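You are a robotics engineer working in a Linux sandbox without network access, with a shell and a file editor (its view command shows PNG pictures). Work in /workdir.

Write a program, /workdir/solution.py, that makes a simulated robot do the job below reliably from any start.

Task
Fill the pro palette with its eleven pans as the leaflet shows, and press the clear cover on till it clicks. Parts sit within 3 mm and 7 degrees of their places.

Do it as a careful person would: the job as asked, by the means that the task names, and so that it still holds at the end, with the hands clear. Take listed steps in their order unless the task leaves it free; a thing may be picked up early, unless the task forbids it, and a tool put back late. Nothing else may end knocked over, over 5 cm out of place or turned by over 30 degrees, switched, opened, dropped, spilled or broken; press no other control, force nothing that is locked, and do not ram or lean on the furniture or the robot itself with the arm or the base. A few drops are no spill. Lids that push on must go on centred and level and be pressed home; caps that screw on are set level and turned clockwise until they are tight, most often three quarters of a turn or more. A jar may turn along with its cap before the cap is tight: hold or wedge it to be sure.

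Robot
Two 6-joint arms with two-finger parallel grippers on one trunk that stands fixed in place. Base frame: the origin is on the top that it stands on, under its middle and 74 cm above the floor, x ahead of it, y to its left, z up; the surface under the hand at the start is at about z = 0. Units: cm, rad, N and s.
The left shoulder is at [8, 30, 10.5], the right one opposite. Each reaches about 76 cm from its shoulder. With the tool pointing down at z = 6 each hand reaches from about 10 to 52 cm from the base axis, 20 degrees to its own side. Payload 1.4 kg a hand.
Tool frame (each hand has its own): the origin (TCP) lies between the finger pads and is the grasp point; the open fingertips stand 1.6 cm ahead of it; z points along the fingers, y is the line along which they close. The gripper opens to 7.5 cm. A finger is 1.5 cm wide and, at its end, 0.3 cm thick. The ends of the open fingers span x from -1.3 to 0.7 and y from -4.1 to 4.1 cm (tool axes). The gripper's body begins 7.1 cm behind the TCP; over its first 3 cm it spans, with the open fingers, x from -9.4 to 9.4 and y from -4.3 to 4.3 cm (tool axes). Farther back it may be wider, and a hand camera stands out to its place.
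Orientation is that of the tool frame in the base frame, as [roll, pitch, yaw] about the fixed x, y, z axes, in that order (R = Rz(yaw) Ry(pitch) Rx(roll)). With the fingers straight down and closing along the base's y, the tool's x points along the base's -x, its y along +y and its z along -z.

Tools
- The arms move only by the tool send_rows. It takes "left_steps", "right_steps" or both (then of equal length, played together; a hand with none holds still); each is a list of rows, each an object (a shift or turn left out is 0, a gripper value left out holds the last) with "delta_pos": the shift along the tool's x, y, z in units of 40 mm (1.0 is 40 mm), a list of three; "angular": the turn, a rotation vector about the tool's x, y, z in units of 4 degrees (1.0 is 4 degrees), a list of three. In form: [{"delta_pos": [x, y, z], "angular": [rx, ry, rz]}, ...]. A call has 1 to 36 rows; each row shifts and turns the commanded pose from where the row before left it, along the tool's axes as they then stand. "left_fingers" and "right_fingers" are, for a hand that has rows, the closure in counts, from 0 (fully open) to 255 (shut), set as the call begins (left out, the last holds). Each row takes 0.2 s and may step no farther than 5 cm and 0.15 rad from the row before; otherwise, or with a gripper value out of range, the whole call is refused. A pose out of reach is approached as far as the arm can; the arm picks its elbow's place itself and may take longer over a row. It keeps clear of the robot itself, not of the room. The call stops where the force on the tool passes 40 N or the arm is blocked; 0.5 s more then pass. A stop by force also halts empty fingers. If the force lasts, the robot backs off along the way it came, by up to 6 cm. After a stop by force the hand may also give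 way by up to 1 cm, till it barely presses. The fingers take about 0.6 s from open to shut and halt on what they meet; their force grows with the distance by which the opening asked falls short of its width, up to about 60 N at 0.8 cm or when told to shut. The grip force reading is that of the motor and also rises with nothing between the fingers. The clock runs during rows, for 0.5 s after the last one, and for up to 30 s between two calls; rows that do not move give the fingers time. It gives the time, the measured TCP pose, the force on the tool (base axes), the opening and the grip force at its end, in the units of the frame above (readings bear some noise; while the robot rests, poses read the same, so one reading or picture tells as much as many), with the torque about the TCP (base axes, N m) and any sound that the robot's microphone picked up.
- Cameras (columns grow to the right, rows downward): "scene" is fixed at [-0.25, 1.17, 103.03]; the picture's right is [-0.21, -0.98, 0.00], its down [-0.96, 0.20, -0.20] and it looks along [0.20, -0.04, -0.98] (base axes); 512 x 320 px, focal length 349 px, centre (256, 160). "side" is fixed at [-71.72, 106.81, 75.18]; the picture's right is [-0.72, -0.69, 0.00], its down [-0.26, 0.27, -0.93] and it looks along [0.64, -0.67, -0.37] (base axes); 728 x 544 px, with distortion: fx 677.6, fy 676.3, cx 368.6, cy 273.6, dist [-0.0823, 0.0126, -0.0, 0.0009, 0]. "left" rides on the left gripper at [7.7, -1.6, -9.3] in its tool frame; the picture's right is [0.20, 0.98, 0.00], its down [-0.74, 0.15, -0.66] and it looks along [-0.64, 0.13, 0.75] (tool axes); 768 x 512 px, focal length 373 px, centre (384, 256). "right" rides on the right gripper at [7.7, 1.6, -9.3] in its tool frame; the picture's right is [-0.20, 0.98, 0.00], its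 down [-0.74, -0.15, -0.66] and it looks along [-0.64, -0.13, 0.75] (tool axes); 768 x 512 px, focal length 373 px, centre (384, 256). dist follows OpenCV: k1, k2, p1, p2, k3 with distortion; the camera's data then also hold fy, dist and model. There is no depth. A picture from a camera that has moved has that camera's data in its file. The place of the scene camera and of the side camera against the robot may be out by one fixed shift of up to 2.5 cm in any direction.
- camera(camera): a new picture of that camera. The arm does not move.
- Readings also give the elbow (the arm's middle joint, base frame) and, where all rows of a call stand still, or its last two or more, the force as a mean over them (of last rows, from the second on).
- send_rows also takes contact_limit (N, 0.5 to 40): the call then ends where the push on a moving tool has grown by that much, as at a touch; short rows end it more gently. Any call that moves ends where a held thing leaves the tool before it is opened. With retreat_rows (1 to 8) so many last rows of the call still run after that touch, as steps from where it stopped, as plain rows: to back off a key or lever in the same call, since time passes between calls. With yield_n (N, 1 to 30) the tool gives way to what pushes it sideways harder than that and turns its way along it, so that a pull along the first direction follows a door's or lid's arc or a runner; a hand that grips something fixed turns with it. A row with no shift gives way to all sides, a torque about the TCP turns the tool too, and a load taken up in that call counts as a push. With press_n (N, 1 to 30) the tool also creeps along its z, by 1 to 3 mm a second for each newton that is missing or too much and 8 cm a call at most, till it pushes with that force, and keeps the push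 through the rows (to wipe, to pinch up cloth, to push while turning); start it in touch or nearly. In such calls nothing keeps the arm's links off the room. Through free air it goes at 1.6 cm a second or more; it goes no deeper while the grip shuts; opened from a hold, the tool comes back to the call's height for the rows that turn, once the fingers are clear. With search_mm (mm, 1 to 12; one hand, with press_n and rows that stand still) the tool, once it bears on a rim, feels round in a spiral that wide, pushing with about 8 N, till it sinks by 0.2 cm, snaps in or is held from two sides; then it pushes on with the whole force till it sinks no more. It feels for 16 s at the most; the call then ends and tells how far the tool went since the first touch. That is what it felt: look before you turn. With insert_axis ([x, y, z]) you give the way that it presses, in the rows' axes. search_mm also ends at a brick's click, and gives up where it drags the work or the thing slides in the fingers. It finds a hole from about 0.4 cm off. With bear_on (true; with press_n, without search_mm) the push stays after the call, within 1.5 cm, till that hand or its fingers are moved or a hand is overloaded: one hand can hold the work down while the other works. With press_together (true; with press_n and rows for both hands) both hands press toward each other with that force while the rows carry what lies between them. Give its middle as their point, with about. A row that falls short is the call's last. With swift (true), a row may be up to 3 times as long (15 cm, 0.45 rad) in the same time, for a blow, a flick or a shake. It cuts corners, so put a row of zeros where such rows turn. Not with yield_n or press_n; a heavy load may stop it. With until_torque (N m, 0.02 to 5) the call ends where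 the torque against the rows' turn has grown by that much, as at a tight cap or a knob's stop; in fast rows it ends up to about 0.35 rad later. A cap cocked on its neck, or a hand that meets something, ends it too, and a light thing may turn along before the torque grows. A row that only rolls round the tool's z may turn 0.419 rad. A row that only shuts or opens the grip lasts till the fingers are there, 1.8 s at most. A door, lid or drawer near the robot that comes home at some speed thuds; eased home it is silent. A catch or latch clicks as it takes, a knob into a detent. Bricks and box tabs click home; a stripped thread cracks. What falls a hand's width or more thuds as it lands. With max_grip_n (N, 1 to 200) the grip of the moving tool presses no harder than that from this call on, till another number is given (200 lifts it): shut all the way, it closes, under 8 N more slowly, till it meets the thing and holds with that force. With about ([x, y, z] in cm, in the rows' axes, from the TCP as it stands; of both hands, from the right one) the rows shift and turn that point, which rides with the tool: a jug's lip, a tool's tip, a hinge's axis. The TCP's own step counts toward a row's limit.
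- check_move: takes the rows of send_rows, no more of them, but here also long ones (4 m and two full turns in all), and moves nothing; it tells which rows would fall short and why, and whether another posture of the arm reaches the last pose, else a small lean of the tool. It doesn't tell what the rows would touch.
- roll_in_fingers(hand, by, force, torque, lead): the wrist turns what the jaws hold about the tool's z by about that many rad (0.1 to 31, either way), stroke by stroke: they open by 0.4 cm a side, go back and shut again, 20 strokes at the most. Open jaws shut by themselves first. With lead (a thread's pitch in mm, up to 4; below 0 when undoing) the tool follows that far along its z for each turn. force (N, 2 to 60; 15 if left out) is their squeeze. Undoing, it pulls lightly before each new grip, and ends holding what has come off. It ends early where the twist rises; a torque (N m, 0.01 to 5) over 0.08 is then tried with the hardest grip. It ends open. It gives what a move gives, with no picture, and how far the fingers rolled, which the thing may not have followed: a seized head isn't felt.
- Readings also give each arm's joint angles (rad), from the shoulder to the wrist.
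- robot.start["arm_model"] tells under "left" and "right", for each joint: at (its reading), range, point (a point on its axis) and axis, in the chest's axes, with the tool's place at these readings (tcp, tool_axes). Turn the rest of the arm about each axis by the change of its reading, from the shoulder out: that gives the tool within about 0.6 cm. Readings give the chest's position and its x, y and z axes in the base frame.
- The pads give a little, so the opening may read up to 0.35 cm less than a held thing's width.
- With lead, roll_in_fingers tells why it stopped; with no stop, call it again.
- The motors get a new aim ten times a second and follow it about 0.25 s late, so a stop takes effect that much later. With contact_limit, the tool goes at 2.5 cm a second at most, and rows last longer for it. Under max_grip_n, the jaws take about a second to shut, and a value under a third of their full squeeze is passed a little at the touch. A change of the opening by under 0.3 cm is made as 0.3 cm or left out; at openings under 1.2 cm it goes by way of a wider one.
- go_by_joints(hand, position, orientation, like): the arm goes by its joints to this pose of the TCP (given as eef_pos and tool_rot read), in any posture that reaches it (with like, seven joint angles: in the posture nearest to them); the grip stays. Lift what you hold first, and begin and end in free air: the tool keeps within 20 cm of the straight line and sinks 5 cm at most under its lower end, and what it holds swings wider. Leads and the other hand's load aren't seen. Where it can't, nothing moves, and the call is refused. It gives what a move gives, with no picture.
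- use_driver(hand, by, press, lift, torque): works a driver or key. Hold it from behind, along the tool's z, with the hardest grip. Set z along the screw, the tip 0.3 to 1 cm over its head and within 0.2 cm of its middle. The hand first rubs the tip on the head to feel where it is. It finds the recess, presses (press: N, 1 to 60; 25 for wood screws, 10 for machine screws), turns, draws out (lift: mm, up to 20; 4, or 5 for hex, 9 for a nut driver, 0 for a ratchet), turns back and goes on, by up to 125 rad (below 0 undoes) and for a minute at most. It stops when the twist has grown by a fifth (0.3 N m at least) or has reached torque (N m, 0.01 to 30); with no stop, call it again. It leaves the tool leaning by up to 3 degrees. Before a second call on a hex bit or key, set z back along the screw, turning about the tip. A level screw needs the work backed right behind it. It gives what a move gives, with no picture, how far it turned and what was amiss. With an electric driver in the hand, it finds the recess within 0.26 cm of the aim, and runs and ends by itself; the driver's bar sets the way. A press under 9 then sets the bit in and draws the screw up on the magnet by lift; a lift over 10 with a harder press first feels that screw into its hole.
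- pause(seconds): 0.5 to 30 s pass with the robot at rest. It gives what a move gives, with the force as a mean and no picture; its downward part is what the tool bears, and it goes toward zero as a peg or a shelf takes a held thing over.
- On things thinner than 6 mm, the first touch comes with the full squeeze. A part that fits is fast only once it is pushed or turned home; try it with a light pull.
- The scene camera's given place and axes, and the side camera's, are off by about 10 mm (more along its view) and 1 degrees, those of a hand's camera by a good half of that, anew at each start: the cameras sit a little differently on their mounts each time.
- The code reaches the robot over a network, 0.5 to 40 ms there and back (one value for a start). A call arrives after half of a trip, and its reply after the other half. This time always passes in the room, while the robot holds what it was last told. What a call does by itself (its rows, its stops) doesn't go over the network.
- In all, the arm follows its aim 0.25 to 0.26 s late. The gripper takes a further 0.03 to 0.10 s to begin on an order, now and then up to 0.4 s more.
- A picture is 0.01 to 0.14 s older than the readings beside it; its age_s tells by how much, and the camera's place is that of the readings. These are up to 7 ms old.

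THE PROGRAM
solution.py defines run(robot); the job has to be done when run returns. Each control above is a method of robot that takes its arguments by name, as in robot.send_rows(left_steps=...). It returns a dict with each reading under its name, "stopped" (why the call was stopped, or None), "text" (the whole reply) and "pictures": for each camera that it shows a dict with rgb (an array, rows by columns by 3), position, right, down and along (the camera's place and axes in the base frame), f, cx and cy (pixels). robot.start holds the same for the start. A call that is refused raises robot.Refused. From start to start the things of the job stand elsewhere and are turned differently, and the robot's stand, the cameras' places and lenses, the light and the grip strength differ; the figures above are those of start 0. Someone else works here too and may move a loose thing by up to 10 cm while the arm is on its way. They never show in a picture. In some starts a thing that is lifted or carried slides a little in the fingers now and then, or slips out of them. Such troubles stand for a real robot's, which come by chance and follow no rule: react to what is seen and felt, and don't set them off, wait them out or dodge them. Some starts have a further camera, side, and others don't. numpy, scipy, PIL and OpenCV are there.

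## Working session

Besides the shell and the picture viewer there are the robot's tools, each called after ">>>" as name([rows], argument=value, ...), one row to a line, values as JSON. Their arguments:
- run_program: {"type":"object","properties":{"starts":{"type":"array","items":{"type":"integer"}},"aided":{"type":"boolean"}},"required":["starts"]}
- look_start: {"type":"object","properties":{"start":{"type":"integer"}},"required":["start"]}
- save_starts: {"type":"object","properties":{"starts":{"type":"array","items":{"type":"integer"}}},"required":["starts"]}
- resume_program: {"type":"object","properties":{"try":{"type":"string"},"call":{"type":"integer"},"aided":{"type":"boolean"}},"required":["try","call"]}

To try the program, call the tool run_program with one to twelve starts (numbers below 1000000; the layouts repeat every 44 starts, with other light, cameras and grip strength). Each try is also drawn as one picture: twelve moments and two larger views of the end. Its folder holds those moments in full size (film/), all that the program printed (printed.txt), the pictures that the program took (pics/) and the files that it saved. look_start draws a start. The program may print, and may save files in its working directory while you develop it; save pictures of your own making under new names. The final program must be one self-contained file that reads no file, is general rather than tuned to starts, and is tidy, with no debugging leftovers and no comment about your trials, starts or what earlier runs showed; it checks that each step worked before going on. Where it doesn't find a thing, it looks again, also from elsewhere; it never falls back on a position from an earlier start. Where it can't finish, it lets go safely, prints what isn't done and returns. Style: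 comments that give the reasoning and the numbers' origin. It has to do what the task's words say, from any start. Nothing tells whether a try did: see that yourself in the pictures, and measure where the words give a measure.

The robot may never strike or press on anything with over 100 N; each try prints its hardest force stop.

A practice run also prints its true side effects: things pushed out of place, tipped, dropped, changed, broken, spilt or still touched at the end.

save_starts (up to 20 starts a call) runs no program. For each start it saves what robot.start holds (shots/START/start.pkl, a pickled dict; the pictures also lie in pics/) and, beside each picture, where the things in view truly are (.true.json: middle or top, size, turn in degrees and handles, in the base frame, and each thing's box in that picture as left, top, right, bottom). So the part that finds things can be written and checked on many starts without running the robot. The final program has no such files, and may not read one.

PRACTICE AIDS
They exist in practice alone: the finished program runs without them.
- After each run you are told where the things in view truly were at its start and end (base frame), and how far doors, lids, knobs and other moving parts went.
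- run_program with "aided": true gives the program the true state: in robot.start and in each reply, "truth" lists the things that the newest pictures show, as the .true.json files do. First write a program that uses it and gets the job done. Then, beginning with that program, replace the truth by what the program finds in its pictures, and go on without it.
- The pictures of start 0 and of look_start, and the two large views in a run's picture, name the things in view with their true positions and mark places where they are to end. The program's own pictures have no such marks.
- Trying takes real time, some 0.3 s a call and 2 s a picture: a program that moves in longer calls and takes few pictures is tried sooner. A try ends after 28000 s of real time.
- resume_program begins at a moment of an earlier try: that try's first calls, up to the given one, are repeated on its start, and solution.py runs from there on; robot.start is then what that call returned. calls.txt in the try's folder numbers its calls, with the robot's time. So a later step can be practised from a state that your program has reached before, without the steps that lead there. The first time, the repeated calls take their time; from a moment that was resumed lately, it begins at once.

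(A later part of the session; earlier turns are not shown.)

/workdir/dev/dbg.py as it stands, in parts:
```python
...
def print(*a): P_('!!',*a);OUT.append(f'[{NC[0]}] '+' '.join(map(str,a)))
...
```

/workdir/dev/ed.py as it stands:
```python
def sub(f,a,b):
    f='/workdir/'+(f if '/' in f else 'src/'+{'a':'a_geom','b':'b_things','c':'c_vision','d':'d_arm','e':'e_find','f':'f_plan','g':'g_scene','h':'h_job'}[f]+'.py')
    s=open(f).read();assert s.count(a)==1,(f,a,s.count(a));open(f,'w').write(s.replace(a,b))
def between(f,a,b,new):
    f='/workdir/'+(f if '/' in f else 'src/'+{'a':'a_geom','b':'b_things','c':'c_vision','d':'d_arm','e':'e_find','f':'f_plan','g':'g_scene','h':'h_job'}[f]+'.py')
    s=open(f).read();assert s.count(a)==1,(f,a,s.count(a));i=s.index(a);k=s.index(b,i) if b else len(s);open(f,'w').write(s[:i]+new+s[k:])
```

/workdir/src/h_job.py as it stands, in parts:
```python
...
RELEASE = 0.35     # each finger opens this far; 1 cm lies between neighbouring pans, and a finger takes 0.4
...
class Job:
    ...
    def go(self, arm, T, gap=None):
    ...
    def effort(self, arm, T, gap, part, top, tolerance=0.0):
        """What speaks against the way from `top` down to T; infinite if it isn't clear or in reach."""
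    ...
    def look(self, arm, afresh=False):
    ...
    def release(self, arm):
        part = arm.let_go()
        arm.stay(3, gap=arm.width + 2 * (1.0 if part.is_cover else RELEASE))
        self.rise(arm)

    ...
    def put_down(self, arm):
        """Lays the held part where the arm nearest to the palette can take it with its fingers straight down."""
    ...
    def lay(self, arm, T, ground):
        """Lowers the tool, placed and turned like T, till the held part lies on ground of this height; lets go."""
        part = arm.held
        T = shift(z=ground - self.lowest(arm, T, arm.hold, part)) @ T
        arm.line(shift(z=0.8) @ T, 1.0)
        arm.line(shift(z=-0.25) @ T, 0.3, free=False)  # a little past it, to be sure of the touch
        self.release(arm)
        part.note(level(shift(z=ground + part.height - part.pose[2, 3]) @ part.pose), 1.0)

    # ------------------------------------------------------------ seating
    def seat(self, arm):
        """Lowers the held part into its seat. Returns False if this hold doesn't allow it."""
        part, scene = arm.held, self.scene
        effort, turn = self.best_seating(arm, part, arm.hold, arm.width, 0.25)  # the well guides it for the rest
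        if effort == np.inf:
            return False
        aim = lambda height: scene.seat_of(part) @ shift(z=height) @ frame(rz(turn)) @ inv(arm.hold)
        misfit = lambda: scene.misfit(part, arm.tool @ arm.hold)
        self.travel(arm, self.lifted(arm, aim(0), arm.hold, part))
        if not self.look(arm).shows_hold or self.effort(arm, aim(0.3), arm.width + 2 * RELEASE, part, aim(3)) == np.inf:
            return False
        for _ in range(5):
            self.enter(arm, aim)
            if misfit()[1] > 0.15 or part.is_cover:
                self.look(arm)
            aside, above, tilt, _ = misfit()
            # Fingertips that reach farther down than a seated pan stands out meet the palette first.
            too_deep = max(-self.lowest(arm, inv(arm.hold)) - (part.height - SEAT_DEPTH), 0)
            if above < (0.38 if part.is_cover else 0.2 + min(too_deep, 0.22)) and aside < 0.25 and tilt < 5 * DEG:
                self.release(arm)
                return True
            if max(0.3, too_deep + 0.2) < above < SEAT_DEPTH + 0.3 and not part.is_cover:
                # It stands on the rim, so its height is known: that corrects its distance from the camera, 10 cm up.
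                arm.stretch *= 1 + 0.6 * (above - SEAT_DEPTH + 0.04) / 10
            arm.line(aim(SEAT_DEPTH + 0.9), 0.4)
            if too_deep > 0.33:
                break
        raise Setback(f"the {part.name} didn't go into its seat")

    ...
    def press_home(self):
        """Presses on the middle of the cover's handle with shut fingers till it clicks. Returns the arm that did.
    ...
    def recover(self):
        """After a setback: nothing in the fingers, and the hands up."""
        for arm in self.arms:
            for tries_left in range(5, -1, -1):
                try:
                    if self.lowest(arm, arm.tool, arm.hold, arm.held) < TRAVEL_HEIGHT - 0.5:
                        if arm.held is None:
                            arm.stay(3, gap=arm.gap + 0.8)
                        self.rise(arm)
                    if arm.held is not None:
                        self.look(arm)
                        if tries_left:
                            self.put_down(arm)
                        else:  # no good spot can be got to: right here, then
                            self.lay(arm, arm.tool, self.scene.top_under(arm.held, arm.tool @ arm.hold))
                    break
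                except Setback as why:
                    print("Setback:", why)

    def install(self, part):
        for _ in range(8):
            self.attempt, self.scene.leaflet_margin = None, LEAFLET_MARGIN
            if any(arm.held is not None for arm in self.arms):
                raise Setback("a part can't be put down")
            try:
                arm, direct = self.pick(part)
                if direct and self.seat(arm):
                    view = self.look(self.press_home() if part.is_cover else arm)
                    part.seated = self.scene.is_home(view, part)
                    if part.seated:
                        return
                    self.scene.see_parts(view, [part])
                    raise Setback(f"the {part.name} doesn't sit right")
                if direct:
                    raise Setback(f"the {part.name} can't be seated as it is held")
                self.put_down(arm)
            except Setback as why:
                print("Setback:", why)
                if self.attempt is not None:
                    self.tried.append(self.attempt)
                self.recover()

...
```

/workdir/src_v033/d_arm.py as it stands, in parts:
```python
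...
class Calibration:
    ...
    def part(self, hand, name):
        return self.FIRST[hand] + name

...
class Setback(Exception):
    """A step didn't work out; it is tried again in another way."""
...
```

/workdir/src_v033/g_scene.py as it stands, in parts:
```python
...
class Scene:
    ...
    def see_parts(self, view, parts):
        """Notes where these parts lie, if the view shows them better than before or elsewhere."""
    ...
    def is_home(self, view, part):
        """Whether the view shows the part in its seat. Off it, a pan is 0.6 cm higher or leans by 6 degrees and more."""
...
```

```bash
cd /workdir/dev && cat build.py && cat dbg.py
```

```text
import sys,glob
def src(upto='z'): return ''.join(open(f).read() for f in sorted(glob.glob('/workdir/src/*.py')) if f.split('/')[-1][0]<=upto)
if __name__=='__main__':
    s=src(sys.argv[2] if len(sys.argv)>2 else 'z')
    if len(sys.argv)>1 and sys.argv[1]!='-': s+='\n\n'+open(sys.argv[1]).read()
    open('/workdir/solution.py','w').write(s);print(len(s.split('\n')),'lines')
# ---- development wrapper
import pickle,time,os,json
np.set_printoptions(precision=2,suppress=True,linewidth=170)
LOG=[];TRUTH={};NC=[0];T0=time.process_time()
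DF=open('dbg.txt','a');OUT=[];_print=print
def P_(*a): _print(f'[{NC[0]}]',*a,file=DF,flush=True)
def print(*a): P_('!!',*a);OUT.append(f'[{NC[0]}] '+' '.join(map(str,a)))
class Spy:
    def __init__(s,r): s.r=r;s.start=r.start;s.Refused=r.Refused;s.tr(r.start)
    def tr(s,r):
        for t in r.get('truth',[]) or []: TRUTH[t['name']]=t
    def __getattr__(s,n):
        f=getattr(s.r,n)
        def g(**k):
            r=f(**k);NC[0]+=1;s.tr(r)
            x=[l for l in r['text'].split('\n') if not l.startswith(('left_','right_','chest','clock','left joints','right joints','elbow','picture'))]
            if n!='camera' and (r['stopped'] or 'heard' in r['text'] or 'reach' in r['text'] or 'press_n' in k): P_('   ',n,{a:b for a,b in k.items() if 'steps' not in a and 'axis' not in a},r['stopped'],' | '.join(x)[:330])
            return r
        return g
def _wrap(cls,name,after):
    f=getattr(cls,name)
    def g(s,*a,**k):
        r=f(s,*a,**k);after(s,r,*a,**k);return r
    setattr(cls,name,g)
def _look(s,arm,afresh=False,_f=Job.look):
    before=arm.tool;LAST.clear();n=len(LOG)
    try: v=_f(s,arm,afresh)
    finally:
        LOG[-1].update(hold=arm.hold,held=arm.held and arm.held.name,cal=pickle.dumps(s.calibration.__dict__ if len(LOG)<30 else {k:v for k,v in s.calibration.__dict__.items() if k!='P'}),seated=[p.seated for p in s.scene.pans],truth=dict(TRUTH),leaflet=s.scene.leaflet)
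        pickle.dump(LOG[-1],open('log.pkl','ab'))
    d=to_vector(inv(before)@arm.tool);m=''
    if arm.held is not None:
        a,z,t,y=s.scene.misfit(arm.held,arm.tool@arm.hold);m=f'held {LAST.get("hold","")} aside {a:.2f} up {z:.2f} tilt {t/DEG:.1f} turn {y/DEG:.1f}'
    P_(f'look {n} {arm.hand[0]}',arm.tool[:3,3].round(1),LAST.get('pal',''),f'corr {np.linalg.norm(d[:3]):.2f} {np.linalg.norm(d[3:])/DEG:.1f}' if v.shows_palette else '-',m)
    return v
LAST={}
Job.look=_look
_wrap(View,'__init__',lambda s,r,arm,rgb:LOG.append(dict(hand=arm.hand,q=arm.q,slack=arm.slack,gap=arm.gap,call=NC[0])))
_wrap(Calibration,'surprise',lambda s,r,h,q,sl,fit:LAST.update(pal=f'pal {fit.match:.2f}/{fit.seen} s{r:.1f}'))
def _hold(s,arm,view,_f=Job.see_hold):
    h=arm.hold;r=_f(s,arm,view);d=to_vector(inv(h)@arm.hold);LAST['hold']=f'd {np.linalg.norm(d[:3]):.2f} {np.linalg.norm(d[3:])/DEG:.1f} depth {LAST.get("low",9):.2f}'+('' if r else ' NOT SEEN');return r
Job.see_hold=_hold
_wrap(Job,'choose_grip',lambda s,r,p:P_('no grip',p.name,p.pose[:3,3]) if r is None else P_(f'grip {p.name} at',p.pose[:3,3].round(1),f'tilt {tilt_of(p.pose)/DEG:.0f}',r[0].hand,f'pitch {r[1].pitch/DEG:.0f} gap {r[1].gap:.1f} cost {r[1].cost:.1f}','direct' if r[2] else 'relay',f'cpu {time.process_time()-T0:.0f}'))
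def _home(s,view,part,_f=Scene.is_home,_m=Scene.misfit):
    got=[]
    Scene.misfit=lambda s,p,T:(got.append(_m(s,p,T)),got[-1])[1]
    r=_f(s,view,part);Scene.misfit=_m;a,z,t,y=got[-1];P_(f'   home {part.name} {r} {a:.2f} {z:.2f} {t/DEG:.1f} {y/DEG:.1f}');return r
Scene.is_home=_home
def _bear(s,r):
    tr=TRUTH;P_('palette',to_vector(s.calibration.palette)[[0,1,5]],tr.get('pro palette',{}).get('centre'),'leaflet',s.scene.leaflet is not None and to_vector(s.scene.leaflet)[[0,1,5]],tr.get('palette leaflet',{}).get('centre'),tr.get('palette leaflet',{}).get('yaw'),f'cpu {time.process_time()-T0:.0f}')
    o=[]
    for p in s.scene.parts:
        t=tr.get('palette cover' if p.is_cover else p.name)
        o.append(p.name[:4]+(' NONE' if p.pose is None else ' ?' if not t else f' {np.linalg.norm(p.pose[:2,3]-t["centre"][:2]):.1f}'+(f' t{tilt_of(p.pose)/DEG:.0f}/{t["tilt"]:.0f}' if t["tilt"] or tilt_of(p.pose)>.03 else '')))
    P_('; '.join(o))
    if STOP_AFTER_SURVEY: raise Setback('survey only')
_wrap(Job,'get_bearings',_bear)
def _line(s,T,*a,_f=Arm.line,**k):
    _f(s,T,*a,**k)
    if VERBOSE: d=(s.tool-T)[:3,3]*10;P_('      line miss mm',d.round(1),(to_vector(inv(T)@s.tool)[3:]/DEG).round(1),'' if k.get('free',True) else 'contact')
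Arm.line=_line
def _trim(s,point,target,_f=Arm.trim):
    n=NC[0];_f(s,point,target);j=s.dipped(s.joints,point,target[2]);P_(f'      trim {NC[0]-n} miss mm',((apply(forward(s.hand,j),point)-target)[:2]*10).round(1),f'height {apply(s.tool,point)[2]-target[2]-.05:.2f}')
Arm.trim=_trim
def _enter(s,r,arm,aim):
    a,z,t,y=s.scene.misfit(arm.held,arm.tool@arm.hold);t_=TRUTH.get(arm.held.name,{}).get('centre');P_(f'      entered {arm.held.name} aside {a:.2f} up {z:.2f} stretch {arm.stretch:.3f}')
_wrap(Job,'enter',_enter)
def _follow(s,path,free=True,settle=3,_f=Arm.follow,**k):
    q0=s.q;_f(s,path,free,settle,**k)
    pickle.dump(dict(call=NC[0],hand=s.hand,q0=q0,q=s.q,command=s.command,goal=s.reading(path[-1]),path=np.array(path[-4:]),free=free,lag=s.lag.copy(),held=s.held is not None,slack=s.slack),open('lag.pkl','ab'))
Arm.follow=_follow
def _fif(view,part,hold,aside,_f=fit_in_fingers):
    r=_f(view,part,hold,aside)
    if aside>.21:
        LOG[-1].update(pre=(part.name,hold));pickle.dump((len(LOG)-1,part.name,hold),open('pre.pkl','ab'))
        h=None if r is None else view.calibration.mount(view.hand)@r.pose
        lo=lambda h:-(apply(inv(h),[[.52,0,TIP],[-.54,0,TIP]])[:,2]).min()
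        P_(f'      pre {part.name} expect {lo(hold):.2f}','NOT SEEN' if r is None else f'seen {lo(h):.2f} match {r.match:.2f} d {(h-hold)[:3,3].round(2)} x {h[0,3]:.2f} y {h[1,3]:.2f} tilt {np.arccos(min(h[:3,2]@hold[:3,2],1))/DEG:.1f}')
    elif r is not None:
        h=view.calibration.mount(view.hand)@r.pose;LAST['low']=-(apply(inv(h),[[.52,0,TIP],[-.54,0,TIP]])[:,2]).min()
    return r
fit_in_fingers=_fif
_wrap(Arm,'stay',lambda s,r,n,**k:P_(f'      shut gap {s.gap:.2f}') if 'max_grip_n' in k else None)
_run=run
def run(robot):
    try: _run(Spy(robot))
    finally: print(f'cpu {time.process_time()-T0:.0f} pictures {len(LOG)}');_print('\n'.join(o[:110] for o in (OUT if len(OUT)<7 else OUT[:4]+OUT[-2:])))
STOP_AFTER_SURVEY=False;VERBOSE=False
```

```bash
cd /workdir/dev && python - <<'E'
from ed import *
sub('h','''        """Lowers the held part into its seat. Returns False if this hold doesn't allow it."""''','''        """Lowers the held part into its seat and lets go."""''')
sub('h','''        if effort == np.inf:
            return False
''','''        if effort == np.inf:
            raise Setback(f"the {part.name} can't be seated as it is held")
''')
sub('h','''        if not self.look(arm).shows_hold or self.effort(arm, aim(0.3), arm.width + 2 * RELEASE, part, aim(3)) == np.inf:
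            return False
''','''        if not self.look(arm).shows_hold or self.effort(arm, aim(0.3), arm.width + 2 * RELEASE, part, aim(3)) == np.inf:
            raise Setback(f"the {part.name} has shifted in the fingers")
''')
sub('h','''                self.release(arm)
                return True
''','''                return self.release(arm)
''')
between('h','''                if direct and self.seat(arm):''','''            except Setback as why:
                print("Setback:", why)
                if self.attempt''','''                if not direct:
                    self.put_down(arm)
                    continue
                self.seat(arm)
                view = self.look(self.press_home() if part.is_cover else arm)
                part.seated = self.scene.is_home(view, part)
                if part.seated:
                    return
                self.scene.see_parts(view, [part])
                raise Setback(f"the {part.name} doesn't sit right")
''')
E
sed -n '/def install/,/def inspect/p' ../src/h_job.py; python build.py dbg.py; cp -r ../src ../src_v034
```

```text
    def install(self, part):
        for _ in range(8):
            self.attempt, self.scene.leaflet_margin = None, LEAFLET_MARGIN
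            if any(arm.held is not None for arm in self.arms):
                raise Setback("a part can't be put down")
            try:
                arm, direct = self.pick(part)
                if not direct:
                    self.put_down(arm)
                    continue
                self.seat(arm)
                view = self.look(self.press_home() if part.is_cover else arm)
                part.seated = self.scene.is_home(view, part)
                if part.seated:
                    return
                self.scene.see_parts(view, [part])
                raise Setback(f"the {part.name} doesn't sit right")
            except Setback as why:
                print("Setback:", why)
                if self.attempt is not None:
                    self.tried.append(self.attempt)
                self.recover()

    def inspect(self):
2127 lines
```

>>> run_program(starts=[195,204,205,206,207,208,209,210,211,212,213,214], aided=true)

```text
start 195: the program ran to its end; ended at 647 s after 357 calls; force stops 0; side effects: none; picture: runs/034_start195/film.png
truly, at the start (base frame, cm): face powder pan middle [41.7, 10.2, 1.5], turned -93.0 degrees; contour pan middle [43.2, -21.5, 1.5], turned 44.0 degrees; highlighter pan middle [41.4, -11.7, 1.5], turned -90.0 degrees; red lip pan middle [39.1, 2.8, 1.5], turned 122.0 degrees; pink lip pan middle [36.2, -18.8, 1.5], turned -4.0 degrees; orange lip pan middle [11.4, 5.4, 0.7], turned 170.0 degrees; teal shadow pan middle [32.4, 8.6, 1.5], turned -89.0 degrees; purple shadow pan middle [32.4, 26.7, 0.7], turned -49.0 degrees; green shadow pan middle [40.2, -5.0, 1.5], turned 151.0 degrees; blue shadow pan middle [52.5, 18.9, 0.7], turned 12.0 degrees; yellow shadow pan middle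 [18.0, 23.9, 0.7], turned -111.0 degrees; palette cover middle [24.3, -33.0, 2.5], turned -157.0 degrees; beige work board middle [31.6, -10.5, 0.7], turned -90.0 degrees; pro palette middle [26.6, -10.5, 1.8], turned -90.0 degrees; palette leaflet middle [57.6, -8.0, 13.3], turned -91.0 degrees; press bed middle [39.6, 19.3, -28.9], turned -90.0 degrees
truly, at the end (base frame, cm): face powder pan middle [29.6, -4.2, 2.9], turned -79.0 degrees; contour pan middle [30.7, -10.7, 2.9], turned -90.0 degrees; highlighter pan middle [30.7, -16.9, 2.9], turned -90.0 degrees; red lip pan middle [26.6, -9.5, 2.9], turned 90.0 degrees; pink lip pan middle [26.6, -13.7, 2.9], turned 0.0 degrees; orange lip pan middle [26.5, -18.1, 2.9], turned 90.0 degrees; teal shadow pan middle [22.4, -2.9, 2.9], turned -103.0 degrees; purple shadow pan middle [22.4, -6.7, 2.9], turned -109.0 degrees; green shadow pan middle [22.4, -10.5, 2.9], turned -149.0 degrees; blue shadow pan middle [22.4, -14.3, 2.9], turned -153.0 degrees; yellow shadow pan middle [22.4, -18.1, 2.9], turned 114.0 degrees; palette cover middle [26.6, -10.5, 3.9], turned -90.0 degrees; pro palette middle [26.6, -10.5, 1.8], turned -90.0 degrees; beige work board middle [31.6, -10.5, 0.7], turned -90.0 degrees; palette leaflet middle [57.6, -8.0, 13.3], turned -91.0 degrees
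[146] Setback: the red lip pan has shifted in the fingers
[295] Setback: the blue shadow pan has shifted in the fingers
[357] The palette is filled and its cover has clicked on.
[357] cpu 32 pictures 96

start 204: the program ran to its end; ended at 586 s after 330 calls; force stops 0; side effects: none; picture: runs/034_start204/film.png
truly, at the start (base frame, cm): face powder pan middle [35.0, 5.0, 1.5], turned 53.0 degrees; contour pan middle [22.8, -4.6, 1.5], turned 68.0 degrees; highlighter pan middle [39.2, -24.6, 1.5], turned 139.0 degrees; red lip pan middle [12.4, 9.4, 0.7], turned -167.0 degrees; pink lip pan middle [36.8, -15.5, 1.5], turned -24.0 degrees; orange lip pan middle [25.3, 16.2, 0.7], turned -31.0 degrees; teal shadow pan middle [41.5, 15.5, 0.7], turned 155.0 degrees; purple shadow pan middle [23.6, 8.2, 1.2], turned 35.0 degrees; green shadow pan middle [44.6, -4.5, 1.5], turned -120.0 degrees; blue shadow pan middle [13.1, 1.5, 0.7], turned -136.0 degrees; yellow shadow pan middle [36.0, 16.0, 0.7], turned -79.0 degrees; palette cover middle [35.2, -44.9, 2.5], turned -14.0 degrees; beige work board middle [31.6, -20.5, 0.7], turned -90.0 degrees; pro palette middle [26.6, -20.5, 1.8], turned -90.0 degrees; palette leaflet middle [59.1, -21.6, 13.3], turned -93.0 degrees
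truly, at the end (base frame, cm): face powder pan middle [29.5, -14.2, 2.9], turned 98.0 degrees; contour pan middle [30.7, -20.7, 2.9], turned 90.0 degrees; highlighter pan middle [30.7, -26.9, 2.9], turned 90.0 degrees; red lip pan middle [26.6, -19.5, 2.9], turned 90.0 degrees; pink lip pan middle [26.6, -23.8, 2.9], turned -90.0 degrees; orange lip pan middle [26.6, -28.1, 2.9], turned -90.0 degrees; teal shadow pan middle [22.4, -12.8, 2.9], turned 96.0 degrees; purple shadow pan middle [22.3, -16.7, 2.9], turned -23.0 degrees; green shadow pan middle [22.3, -20.5, 2.9], turned -134.0 degrees; blue shadow pan middle [22.4, -24.3, 2.9], turned -150.0 degrees; yellow shadow pan middle [22.3, -28.1, 2.9], turned 146.0 degrees; palette cover middle [26.6, -20.5, 3.9], turned 90.0 degrees; pro palette middle [26.6, -20.5, 1.8], turned -90.0 degrees; beige work board middle [31.6, -20.5, 0.7], turned -90.0 degrees; palette leaflet middle [59.1, -21.6, 13.3], turned -93.0 degrees
[330] The palette is filled and its cover has clicked on.
[330] cpu 30 pictures 91

start 205: the program ran to its end; ended at 552 s after 323 calls; force stops 0; side effects: none; picture: runs/034_start205/film.png
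truly, at the start (base frame, cm): face powder pan middle [43.4, -0.2, 1.5], turned -81.0 degrees; contour pan middle [40.3, -39.8, 1.5], turned 88.0 degrees; highlighter pan middle [41.4, -21.7, 1.5], turned -90.0 degrees; red lip pan middle [38.9, -13.3, 1.5], turned -107.0 degrees; pink lip pan middle [38.9, -31.8, 1.5], turned -92.0 degrees; orange lip pan middle [14.9, 15.0, 0.7], turned -94.0 degrees; teal shadow pan middle [7.8, 5.2, 0.7], turned 52.0 degrees; purple shadow pan middle [38.4, 12.9, 0.7], turned 75.0 degrees; green shadow pan middle [32.0, 15.9, 0.7], turned 86.0 degrees; blue shadow pan middle [36.9, -7.1, 1.5], turned -131.0 degrees; yellow shadow pan middle [8.7, -0.9, 0.7], turned -25.0 degrees; palette cover middle [25.9, -45.1, 2.5], turned 66.0 degrees; beige work board middle [31.6, -20.5, 0.7], turned -90.0 degrees; pro palette middle [26.6, -20.5, 1.8], turned -90.0 degrees; palette leaflet middle [59.2, -24.3, 13.3], turned -86.0 degrees
truly, at the end (base frame, cm): face powder pan middle [29.5, -14.2, 2.9], turned 173.0 degrees; contour pan middle [30.7, -20.7, 2.9], turned 90.0 degrees; highlighter pan middle [30.7, -26.9, 2.9], turned -90.0 degrees; red lip pan middle [26.6, -19.5, 2.9], turned -90.0 degrees; pink lip pan middle [26.6, -23.8, 2.9], turned -90.0 degrees; orange lip pan middle [26.5, -28.0, 2.9], turned 90.0 degrees; teal shadow pan middle [22.4, -12.9, 2.9], turned 7.0 degrees; purple shadow pan middle [22.4, -16.7, 2.9], turned 31.0 degrees; green shadow pan middle [22.4, -20.5, 2.9], turned -19.0 degrees; blue shadow pan middle [22.4, -24.3, 2.9], turned -116.0 degrees; yellow shadow pan middle [22.4, -28.0, 2.9], turned 5.0 degrees; palette cover middle [26.6, -20.5, 3.9], turned 90.0 degrees; pro palette middle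 [26.6, -20.5, 1.8], turned -90.0 degrees; beige work board middle [31.6, -20.5, 0.7], turned -90.0 degrees; palette leaflet middle [59.2, -24.3, 13.3], turned -86.0 degrees
[323] The palette is filled and its cover has clicked on.
[323] cpu 32 pictures 91

start 206: the program ran to its end; ended at 590 s after 332 calls; force stops 0; side effects: none; picture: runs/034_start206/film.png
truly, at the start (base frame, cm): face powder pan middle [36.4, 1.5, 1.5], turned -90.0 degrees; contour pan middle [20.7, 3.8, 1.5], turned 173.0 degrees; highlighter pan middle [36.4, -16.7, 1.5], turned -90.0 degrees; red lip pan middle [6.6, 6.4, 0.7], turned 155.0 degrees; pink lip pan middle [37.2, -6.3, 1.5], turned -118.0 degrees; orange lip pan middle [30.9, 21.9, 0.7], turned -10.0 degrees; teal shadow pan middle [16.1, 17.7, 0.7], turned -138.0 degrees; purple shadow pan middle [28.3, 9.3, 1.5], turned -95.0 degrees; green shadow pan middle [35.6, 11.6, 1.5], turned 174.0 degrees; blue shadow pan middle [48.3, 14.5, 0.7], turned 103.0 degrees; yellow shadow pan middle [9.9, 18.0, 0.7], turned 47.0 degrees; palette cover middle [28.0, -38.6, 2.5], turned 37.0 degrees; palette leaflet middle [53.8, -15.1, 13.3], turned -89.0 degrees; beige work board middle [26.6, -15.5, 0.7], turned -90.0 degrees; pro palette middle [21.6, -15.5, 1.8], turned -90.0 degrees; press leaflet middle [55.9, 14.3, -20.7], turned -90.0 degrees
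truly, at the end (base frame, cm): face powder pan middle [24.5, -9.2, 2.9], turned -135.0 degrees; contour pan middle [25.7, -15.7, 2.9], turned 89.0 degrees; highlighter pan middle [25.6, -21.9, 2.9], turned -90.0 degrees; red lip pan middle [21.6, -14.5, 2.9], turned -90.0 degrees; pink lip pan middle [21.6, -18.8, 2.9], turned 180.0 degrees; orange lip pan middle [21.6, -23.1, 2.9], turned -90.0 degrees; teal shadow pan middle [17.4, -7.9, 2.9], turned 177.0 degrees; purple shadow pan middle [17.4, -11.7, 2.9], turned -95.0 degrees; green shadow pan middle [17.4, -15.4, 2.9], turned -156.0 degrees; blue shadow pan middle [17.4, -19.4, 2.9], turned 58.0 degrees; yellow shadow pan middle [17.4, -23.1, 2.9], turned -57.0 degrees; palette cover middle [21.6, -15.5, 3.9], turned 90.0 degrees; beige work board middle [26.6, -15.5, 0.7], turned -90.0 degrees; pro palette middle [21.6, -15.5, 1.8], turned -90.0 degrees; palette leaflet middle [53.8, -15.1, 13.3], turned -89.0 degrees
[332] The palette is filled and its cover has clicked on.
[332] cpu 31 pictures 89

start 207: the program ran to its end; ended at 609 s after 342 calls; force stops 0; side effects: none; picture: runs/034_start207/film.png
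truly, at the start (base frame, cm): face powder pan middle [41.0, -12.0, 1.5], turned -77.0 degrees; contour pan middle [19.8, -1.0, 1.5], turned -97.0 degrees; highlighter pan middle [41.4, -21.7, 1.5], turned -90.0 degrees; red lip pan middle [42.6, 15.7, 0.7], turned -127.0 degrees; pink lip pan middle [26.0, -33.7, 1.5], turned 161.0 degrees; orange lip pan middle [26.4, 17.3, 0.7], turned 37.0 degrees; teal shadow pan middle [44.8, 2.5, 1.5], turned 127.0 degrees; purple shadow pan middle [36.8, 7.0, 1.5], turned 138.0 degrees; green shadow pan middle [39.1, -4.9, 1.5], turned -122.0 degrees; blue shadow pan middle [23.3, 11.4, 0.7], turned 5.0 degrees; yellow shadow pan middle [32.1, 17.9, 0.7], turned -84.0 degrees; palette cover middle [26.1, -48.9, 2.5], turned -122.0 degrees; beige work board middle [31.6, -20.5, 0.7], turned -90.0 degrees; pro palette middle [26.6, -20.5, 1.8], turned -90.0 degrees; palette leaflet middle [59.0, -22.1, 13.3], turned -91.0 degrees
truly, at the end (base frame, cm): face powder pan middle [29.6, -14.2, 2.9], turned -92.0 degrees; contour pan middle [30.6, -20.7, 2.9], turned -90.0 degrees; highlighter pan middle [30.7, -26.9, 2.9], turned -90.0 degrees; red lip pan middle [26.6, -19.5, 2.9], turned -180.0 degrees; pink lip pan middle [26.6, -23.8, 2.9], turned 90.0 degrees; orange lip pan middle [26.6, -28.1, 2.9], turned 0.0 degrees; teal shadow pan middle [22.4, -12.9, 2.9], turned 23.0 degrees; purple shadow pan middle [22.4, -16.7, 2.9], turned -131.0 degrees; green shadow pan middle [22.4, -20.5, 2.9], turned -122.0 degrees; blue shadow pan middle [22.4, -24.3, 2.9], turned -69.0 degrees; yellow shadow pan middle [22.3, -28.1, 2.9], turned 140.0 degrees; palette cover middle [26.6, -20.5, 3.9], turned -90.0 degrees; pro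 palette middle [26.6, -20.5, 1.8], turned -90.0 degrees; beige work board middle [31.6, -20.5, 0.7], turned -90.0 degrees; palette leaflet middle [59.0, -22.1, 13.3], turned -91.0 degrees
[233] Setback: the teal shadow pan has shifted in the fingers
[342] The palette is filled and its cover has clicked on.
[342] cpu 34 pictures 92

start 208: the program ran to its end; ended at 556 s after 319 calls; force stops 0; side effects: none; picture: runs/034_start208/film.png
truly, at the start (base frame, cm): face powder pan middle [30.3, 19.6, 1.5], turned -81.0 degrees; contour pan middle [43.6, -10.1, 1.5], turned 173.0 degrees; highlighter pan middle [40.4, -2.7, 1.5], turned -134.0 degrees; red lip pan middle [40.9, 24.1, 1.5], turned -179.0 degrees; pink lip pan middle [35.9, -8.2, 1.5], turned 180.0 degrees; orange lip pan middle [25.3, 31.9, 0.7], turned 95.0 degrees; teal shadow pan middle [1.7, 11.0, 0.7], turned -177.0 degrees; purple shadow pan middle [17.8, 21.7, 1.5], turned 126.0 degrees; green shadow pan middle [31.0, 26.3, 1.5], turned -165.0 degrees; blue shadow pan middle [44.0, 12.3, 1.5], turned -26.0 degrees; yellow shadow pan middle [34.0, 37.2, 0.7], turned 126.0 degrees; palette cover middle [34.9, -26.6, 2.5], turned -154.0 degrees; beige work board middle [31.6, -0.5, 0.7], turned -90.0 degrees; pro palette middle [26.6, -0.5, 1.8], turned -90.0 degrees; palette leaflet middle [59.6, 1.2, 13.3], turned -94.0 degrees; press leaflet middle [60.9, 29.3, -20.7], turned -90.0 degrees
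truly, at the end (base frame, cm): face powder pan middle [29.7, 5.8, 2.9], turned -111.0 degrees; contour pan middle [30.7, -0.7, 2.9], turned 90.0 degrees; highlighter pan middle [30.7, -7.0, 2.9], turned -90.0 degrees; red lip pan middle [26.6, 0.5, 2.9], turned 90.0 degrees; pink lip pan middle [26.6, -3.8, 2.9], turned -90.0 degrees; orange lip pan middle [26.6, -8.1, 2.9], turned 90.0 degrees; teal shadow pan middle [22.4, 7.1, 2.9], turned 153.0 degrees; purple shadow pan middle [22.4, 3.3, 2.9], turned 81.0 degrees; green shadow pan middle [22.4, -0.5, 2.9], turned 151.0 degrees; blue shadow pan middle [22.5, -4.3, 2.9], turned -25.0 degrees; yellow shadow pan middle [22.4, -8.2, 2.9], turned 51.0 degrees; palette cover middle [26.6, -0.5, 3.9], turned -90.0 degrees; pro palette middle [26.6, -0.5, 1.8], turned -90.0 degrees; beige work board middle [31.6, -0.5, 0.7], turned -90.0 degrees; palette leaflet middle [59.6, 1.2, 13.3], turned -94.0 degrees; press bridge middle [28.1, 29.3, -31.6], turned -90.0 degrees
[319] The palette is filled and its cover has clicked on.
[319] cpu 24 pictures 85

start 209: the program ran to its end; ended at 582 s after 316 calls; force stops 0; side effects: none; picture: runs/034_start209/film.png
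truly, at the start (base frame, cm): face powder pan middle [24.4, 5.5, 1.5], turned -136.0 degrees; contour pan middle [39.3, 4.5, 1.5], turned 10.0 degrees; highlighter pan middle [40.8, -10.5, 1.5], turned 134.0 degrees; red lip pan middle [27.6, 22.8, 0.7], turned 37.0 degrees; pink lip pan middle [41.4, -22.5, 1.5], turned -33.0 degrees; orange lip pan middle [49.2, 22.0, 0.7], turned -148.0 degrees; teal shadow pan middle [32.7, 2.7, 1.5], turned -140.0 degrees; purple shadow pan middle [36.9, -2.8, 1.5], turned -51.0 degrees; green shadow pan middle [5.6, 10.0, 0.7], turned 174.0 degrees; blue shadow pan middle [16.9, 8.5, 1.2], turned 69.0 degrees; yellow shadow pan middle [40.6, 21.9, 0.7], turned -16.0 degrees; palette cover middle [24.6, -33.3, 2.5], turned -23.0 degrees; palette leaflet middle [58.4, -14.4, 13.3], turned -90.0 degrees; beige work board middle [31.6, -10.5, 0.7], turned -90.0 degrees; pro palette middle [26.6, -10.5, 1.8], turned -90.0 degrees
truly, at the end (base frame, cm): face powder pan middle [29.6, -4.2, 2.9], turned -151.0 degrees; contour pan middle [30.7, -10.7, 2.9], turned -90.0 degrees; highlighter pan middle [30.7, -16.9, 2.9], turned 90.0 degrees; red lip pan middle [26.6, -9.5, 2.9], turned 90.0 degrees; pink lip pan middle [26.5, -13.8, 2.9], turned 0.0 degrees; orange lip pan middle [26.6, -18.1, 2.9], turned 0.0 degrees; teal shadow pan middle [22.3, -2.9, 2.9], turned -155.0 degrees; purple shadow pan middle [22.3, -6.7, 2.9], turned -37.0 degrees; green shadow pan middle [22.4, -10.5, 2.9], turned 113.0 degrees; blue shadow pan middle [22.4, -14.3, 2.9], turned 22.0 degrees; yellow shadow pan middle [22.4, -18.1, 2.9], turned -122.0 degrees; palette cover middle [26.6, -10.5, 3.9], turned -90.0 degrees; pro palette middle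 [26.6, -10.5, 1.8], turned -90.0 degrees; beige work board middle [31.6, -10.5, 0.7], turned -90.0 degrees; palette leaflet middle [58.4, -14.4, 13.3], turned -90.0 degrees
[316] The palette is filled and its cover has clicked on.
[316] cpu 30 pictures 85

start 210: the program ran to its end; ended at 632 s after 353 calls; force stops 0; side effects: none; picture: runs/034_start210/film.png
truly, at the start (base frame, cm): face powder pan middle [28.4, 26.5, 0.7], turned -168.0 degrees; contour pan middle [38.3, -1.8, 1.5], turned 1.0 degrees; highlighter pan middle [37.8, -9.2, 1.5], turned 161.0 degrees; red lip pan middle [16.5, 11.2, 1.1], turned -95.0 degrees; pink lip pan middle [42.6, -18.3, 1.5], turned -81.0 degrees; orange lip pan middle [58.0, 14.1, 0.7], turned -130.0 degrees; teal shadow pan middle [13.9, 18.8, 0.7], turned 60.0 degrees; purple shadow pan middle [44.2, -12.5, 1.5], turned 76.0 degrees; green shadow pan middle [34.8, 10.9, 1.5], turned 33.0 degrees; blue shadow pan middle [36.6, 26.4, 0.7], turned 160.0 degrees; yellow shadow pan middle [29.5, 6.9, 1.5], turned -64.0 degrees; palette cover middle [25.2, -31.4, 2.5], turned -168.0 degrees; palette leaflet middle [59.3, -15.2, 13.3], turned -93.0 degrees; beige work board middle [31.6, -10.5, 0.7], turned -90.0 degrees; pro palette middle [26.6, -10.5, 1.8], turned -90.0 degrees
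truly, at the end (base frame, cm): face powder pan middle [29.5, -4.2, 2.9], turned 162.0 degrees; contour pan middle [30.7, -10.7, 2.9], turned -90.0 degrees; highlighter pan middle [30.7, -16.9, 2.9], turned -90.0 degrees; red lip pan middle [26.6, -9.5, 2.9], turned 180.0 degrees; pink lip pan middle [26.6, -13.8, 2.9], turned -90.0 degrees; orange lip pan middle [26.6, -18.1, 2.9], turned 90.0 degrees; teal shadow pan middle [22.4, -2.9, 2.9], turned 30.0 degrees; purple shadow pan middle [22.4, -6.7, 2.9], turned 77.0 degrees; green shadow pan middle [22.4, -10.5, 2.9], turned -56.0 degrees; blue shadow pan middle [22.4, -14.2, 2.9], turned -21.0 degrees; yellow shadow pan middle [22.4, -18.1, 2.9], turned -94.0 degrees; palette cover middle [26.6, -10.5, 3.9], turned -90.0 degrees; pro palette middle [26.6, -10.5, 1.8], turned -90.0 degrees; beige work board middle [31.6, -10.5, 0.7], turned -90.0 degrees; palette leaflet middle [59.3, -15.2, 13.3], turned -93.0 degrees
[353] The palette is filled and its cover has clicked on.
[353] cpu 32 pictures 92

start 211: the program ran to its end; ended at 606 s after 327 calls; force stops 0; side effects: none; picture: runs/034_start211/film.png
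truly, at the start (base frame, cm): face powder pan middle [32.1, 28.8, 0.7], turned -69.0 degrees; contour pan middle [36.7, -15.9, 1.5], turned -97.0 degrees; highlighter pan middle [40.5, -7.1, 1.5], turned -11.0 degrees; red lip pan middle [41.5, 3.7, 1.5], turned 56.0 degrees; pink lip pan middle [41.4, -19.3, 1.5], turned -90.0 degrees; orange lip pan middle [19.4, 26.1, 0.7], turned -29.0 degrees; teal shadow pan middle [33.0, 5.6, 1.5], turned 173.0 degrees; purple shadow pan middle [18.4, 16.3, 1.5], turned -125.0 degrees; green shadow pan middle [10.4, 9.6, 0.7], turned -61.0 degrees; blue shadow pan middle [21.8, 6.5, 1.5], turned -90.0 degrees; yellow shadow pan middle [42.6, 9.3, 1.5], turned -125.0 degrees; palette cover middle [33.3, -37.2, 2.5], turned -17.0 degrees; beige work board middle [31.6, -10.5, 0.7], turned -90.0 degrees; pro palette middle [26.6, -10.5, 1.8], turned -90.0 degrees; palette leaflet middle [58.3, -9.7, 13.3], turned -89.0 degrees
truly, at the end (base frame, cm): face powder pan middle [29.6, -4.1, 2.9], turned -114.0 degrees; contour pan middle [30.7, -10.7, 2.9], turned -90.0 degrees; highlighter pan middle [30.7, -16.9, 2.9], turned -90.0 degrees; red lip pan middle [26.6, -9.4, 2.9], turned 0.0 degrees; pink lip pan middle [26.6, -13.8, 2.9], turned -90.0 degrees; orange lip pan middle [26.6, -18.1, 2.9], turned 90.0 degrees; teal shadow pan middle [22.4, -2.8, 2.9], turned 158.0 degrees; purple shadow pan middle [22.4, -6.7, 2.9], turned -141.0 degrees; green shadow pan middle [22.4, -10.5, 2.9], turned -91.0 degrees; blue shadow pan middle [22.4, -14.3, 2.9], turned -105.0 degrees; yellow shadow pan middle [22.4, -18.1, 2.9], turned 160.0 degrees; palette cover middle [26.6, -10.5, 3.9], turned -90.0 degrees; pro palette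 middle [26.6, -10.5, 1.8], turned -90.0 degrees; beige work board middle [31.6, -10.5, 0.7], turned -90.0 degrees; palette leaflet middle [58.3, -9.7, 13.3], turned -89.0 degrees
[327] The palette is filled and its cover has clicked on.
[327] cpu 29 pictures 91

start 212: the program ran to its end; ended at 615 s after 332 calls; force stops 0; side effects: none; picture: runs/034_start212/film.png
truly, at the start (base frame, cm): face powder pan middle [16.1, 6.8, 1.2], turned 118.0 degrees; contour pan middle [39.0, -12.9, 1.5], turned 152.0 degrees; highlighter pan middle [37.2, -21.4, 1.5], turned 104.0 degrees; red lip pan middle [47.8, 7.0, 0.7], turned 124.0 degrees; pink lip pan middle [44.4, -39.7, 1.5], turned 0.0 degrees; orange lip pan middle [44.0, 13.1, 0.7], turned -148.0 degrees; teal shadow pan middle [24.2, -3.4, 1.5], turned -150.0 degrees; purple shadow pan middle [30.9, 17.7, 0.7], turned 112.0 degrees; green shadow pan middle [9.7, -4.5, 0.7], turned -163.0 degrees; blue shadow pan middle [36.3, 15.5, 0.7], turned 112.0 degrees; yellow shadow pan middle [33.3, -6.6, 1.5], turned -66.0 degrees; palette cover middle [27.0, -38.9, 2.5], turned -4.0 degrees; beige work board middle [31.6, -20.5, 0.7], turned -90.0 degrees; pro palette middle [26.6, -20.5, 1.8], turned -90.0 degrees; palette leaflet middle [58.6, -22.5, 13.3], turned -94.0 degrees
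truly, at the end (base frame, cm): face powder pan middle [29.6, -14.1, 2.9], turned 58.0 degrees; contour pan middle [30.7, -20.6, 2.9], turned 90.0 degrees; highlighter pan middle [30.7, -26.9, 2.9], turned 90.0 degrees; red lip pan middle [26.5, -19.5, 2.9], turned 90.0 degrees; pink lip pan middle [26.5, -23.8, 2.9], turned 90.0 degrees; orange lip pan middle [26.5, -28.1, 2.9], turned 90.0 degrees; teal shadow pan middle [22.4, -13.0, 2.9], turned -165.0 degrees; purple shadow pan middle [22.4, -16.7, 2.9], turned 22.0 degrees; green shadow pan middle [22.4, -20.5, 2.9], turned -178.0 degrees; blue shadow pan middle [22.4, -24.3, 2.9], turned 37.0 degrees; yellow shadow pan middle [22.3, -28.1, 2.9], turned -126.0 degrees; palette cover middle [26.6, -20.5, 3.9], turned 90.0 degrees; pro palette middle [26.6, -20.5, 1.8], turned -90.0 degrees; beige work board middle [31.6, -20.5, 0.7], turned -90.0 degrees; palette leaflet middle [58.6, -22.5, 13.3], turned -94.0 degrees
[332] The palette is filled and its cover has clicked on.
[332] cpu 32 pictures 88

start 213: the program ran to its end; ended at 579 s after 330 calls; force stops 0; side effects: none; picture: runs/034_start213/film.png
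truly, at the start (base frame, cm): face powder pan middle [17.1, 17.7, 0.7], turned 36.0 degrees; contour pan middle [43.5, 15.2, 0.7], turned -46.0 degrees; highlighter pan middle [36.4, -22.1, 1.5], turned -104.0 degrees; red lip pan middle [22.9, 3.3, 1.5], turned -143.0 degrees; pink lip pan middle [38.2, -27.9, 1.5], turned 169.0 degrees; orange lip pan middle [39.3, 6.0, 1.5], turned -70.0 degrees; teal shadow pan middle [28.5, 15.3, 0.7], turned -67.0 degrees; purple shadow pan middle [17.0, 6.6, 1.3], turned -28.0 degrees; green shadow pan middle [42.8, -7.0, 1.5], turned -175.0 degrees; blue shadow pan middle [31.7, -3.7, 1.5], turned -49.0 degrees; yellow shadow pan middle [1.2, -9.7, 0.7], turned -153.0 degrees; palette cover middle [34.4, -47.9, 2.5], turned -164.0 degrees; beige work board middle [31.6, -20.5, 0.7], turned -90.0 degrees; pro palette middle [26.6, -20.5, 1.8], turned -90.0 degrees; palette leaflet middle [59.6, -24.5, 13.3], turned -90.0 degrees
truly, at the end (base frame, cm): face powder pan middle [29.6, -14.3, 2.9], turned -39.0 degrees; contour pan middle [30.7, -20.7, 2.9], turned -90.0 degrees; highlighter pan middle [30.7, -26.9, 2.9], turned -90.0 degrees; red lip pan middle [26.6, -19.5, 2.9], turned 180.0 degrees; pink lip pan middle [26.6, -23.8, 2.9], turned 90.0 degrees; orange lip pan middle [26.6, -28.1, 2.9], turned 0.0 degrees; teal shadow pan middle [22.4, -12.8, 2.9], turned -96.0 degrees; purple shadow pan middle [22.4, -16.8, 2.9], turned -70.0 degrees; green shadow pan middle [22.4, -20.5, 2.9], turned 142.0 degrees; blue shadow pan middle [22.4, -24.3, 2.9], turned -50.0 degrees; yellow shadow pan middle [22.4, -28.1, 2.9], turned -34.0 degrees; palette cover middle [26.6, -20.5, 3.9], turned -90.0 degrees; pro palette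 middle [26.6, -20.5, 1.8], turned -90.0 degrees; beige work board middle [31.6, -20.5, 0.7], turned -90.0 degrees; palette leaflet middle [59.6, -24.5, 13.3], turned -90.0 degrees
[203] Setback: the fingers didn't get down beside the purple shadow pan
[330] The palette is filled and its cover has clicked on.
[330] cpu 33 pictures 93

start 214: the program ran to its end; ended at 561 s after 320 calls; force stops 0; side effects: none; picture: runs/034_start214/film.png
truly, at the start (base frame, cm): face powder pan middle [36.4, 6.5, 1.5], turned -90.0 degrees; contour pan middle [28.5, 23.6, 0.7], turned -125.0 degrees; highlighter pan middle [35.8, -15.2, 1.5], turned 100.0 degrees; red lip pan middle [22.8, 15.8, 1.5], turned -142.0 degrees; pink lip pan middle [39.0, 0.0, 1.5], turned 160.0 degrees; orange lip pan middle [20.8, 3.5, 1.5], turned -4.0 degrees; teal shadow pan middle [19.3, 7.9, 1.5], turned -180.0 degrees; purple shadow pan middle [29.2, 14.9, 1.5], turned -166.0 degrees; green shadow pan middle [47.7, 18.3, 0.7], turned 57.0 degrees; blue shadow pan middle [3.3, 8.9, 0.7], turned 57.0 degrees; yellow shadow pan middle [19.6, 24.7, 0.7], turned 117.0 degrees; palette cover middle [30.9, -33.0, 2.5], turned 84.0 degrees; palette leaflet middle [54.6, -12.6, 13.3], turned -91.0 degrees; beige work board middle [26.6, -10.5, 0.7], turned -90.0 degrees; pro palette middle [21.6, -10.5, 1.8], turned -90.0 degrees
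truly, at the end (base frame, cm): face powder pan middle [24.6, -4.2, 2.9], turned -104.0 degrees; contour pan middle [25.7, -10.7, 2.9], turned -90.0 degrees; highlighter pan middle [25.7, -16.9, 2.9], turned 90.0 degrees; red lip pan middle [21.6, -9.5, 2.9], turned 180.0 degrees; pink lip pan middle [21.6, -13.8, 2.9], turned 90.0 degrees; orange lip pan middle [21.6, -18.1, 2.9], turned -90.0 degrees; teal shadow pan middle [17.4, -2.9, 2.9], turned 165.0 degrees; purple shadow pan middle [17.4, -6.7, 2.9], turned 119.0 degrees; green shadow pan middle [17.4, -10.4, 2.9], turned 13.0 degrees; blue shadow pan middle [17.5, -14.3, 2.9], turned -3.0 degrees; yellow shadow pan middle [17.4, -18.1, 2.9], turned 26.0 degrees; palette cover middle [21.6, -10.5, 3.9], turned 90.0 degrees; beige work board middle [26.6, -10.5, 0.7], turned -90.0 degrees; pro palette middle [21.6, -10.5, 1.8], turned -90.0 degrees; palette leaflet middle [54.6, -12.6, 13.3], turned -91.0 degrees
[187] Setback: the purple shadow pan has shifted in the fingers
[320] The palette is filled and its cover has clicked on.
[320] cpu 29 pictures 84
```

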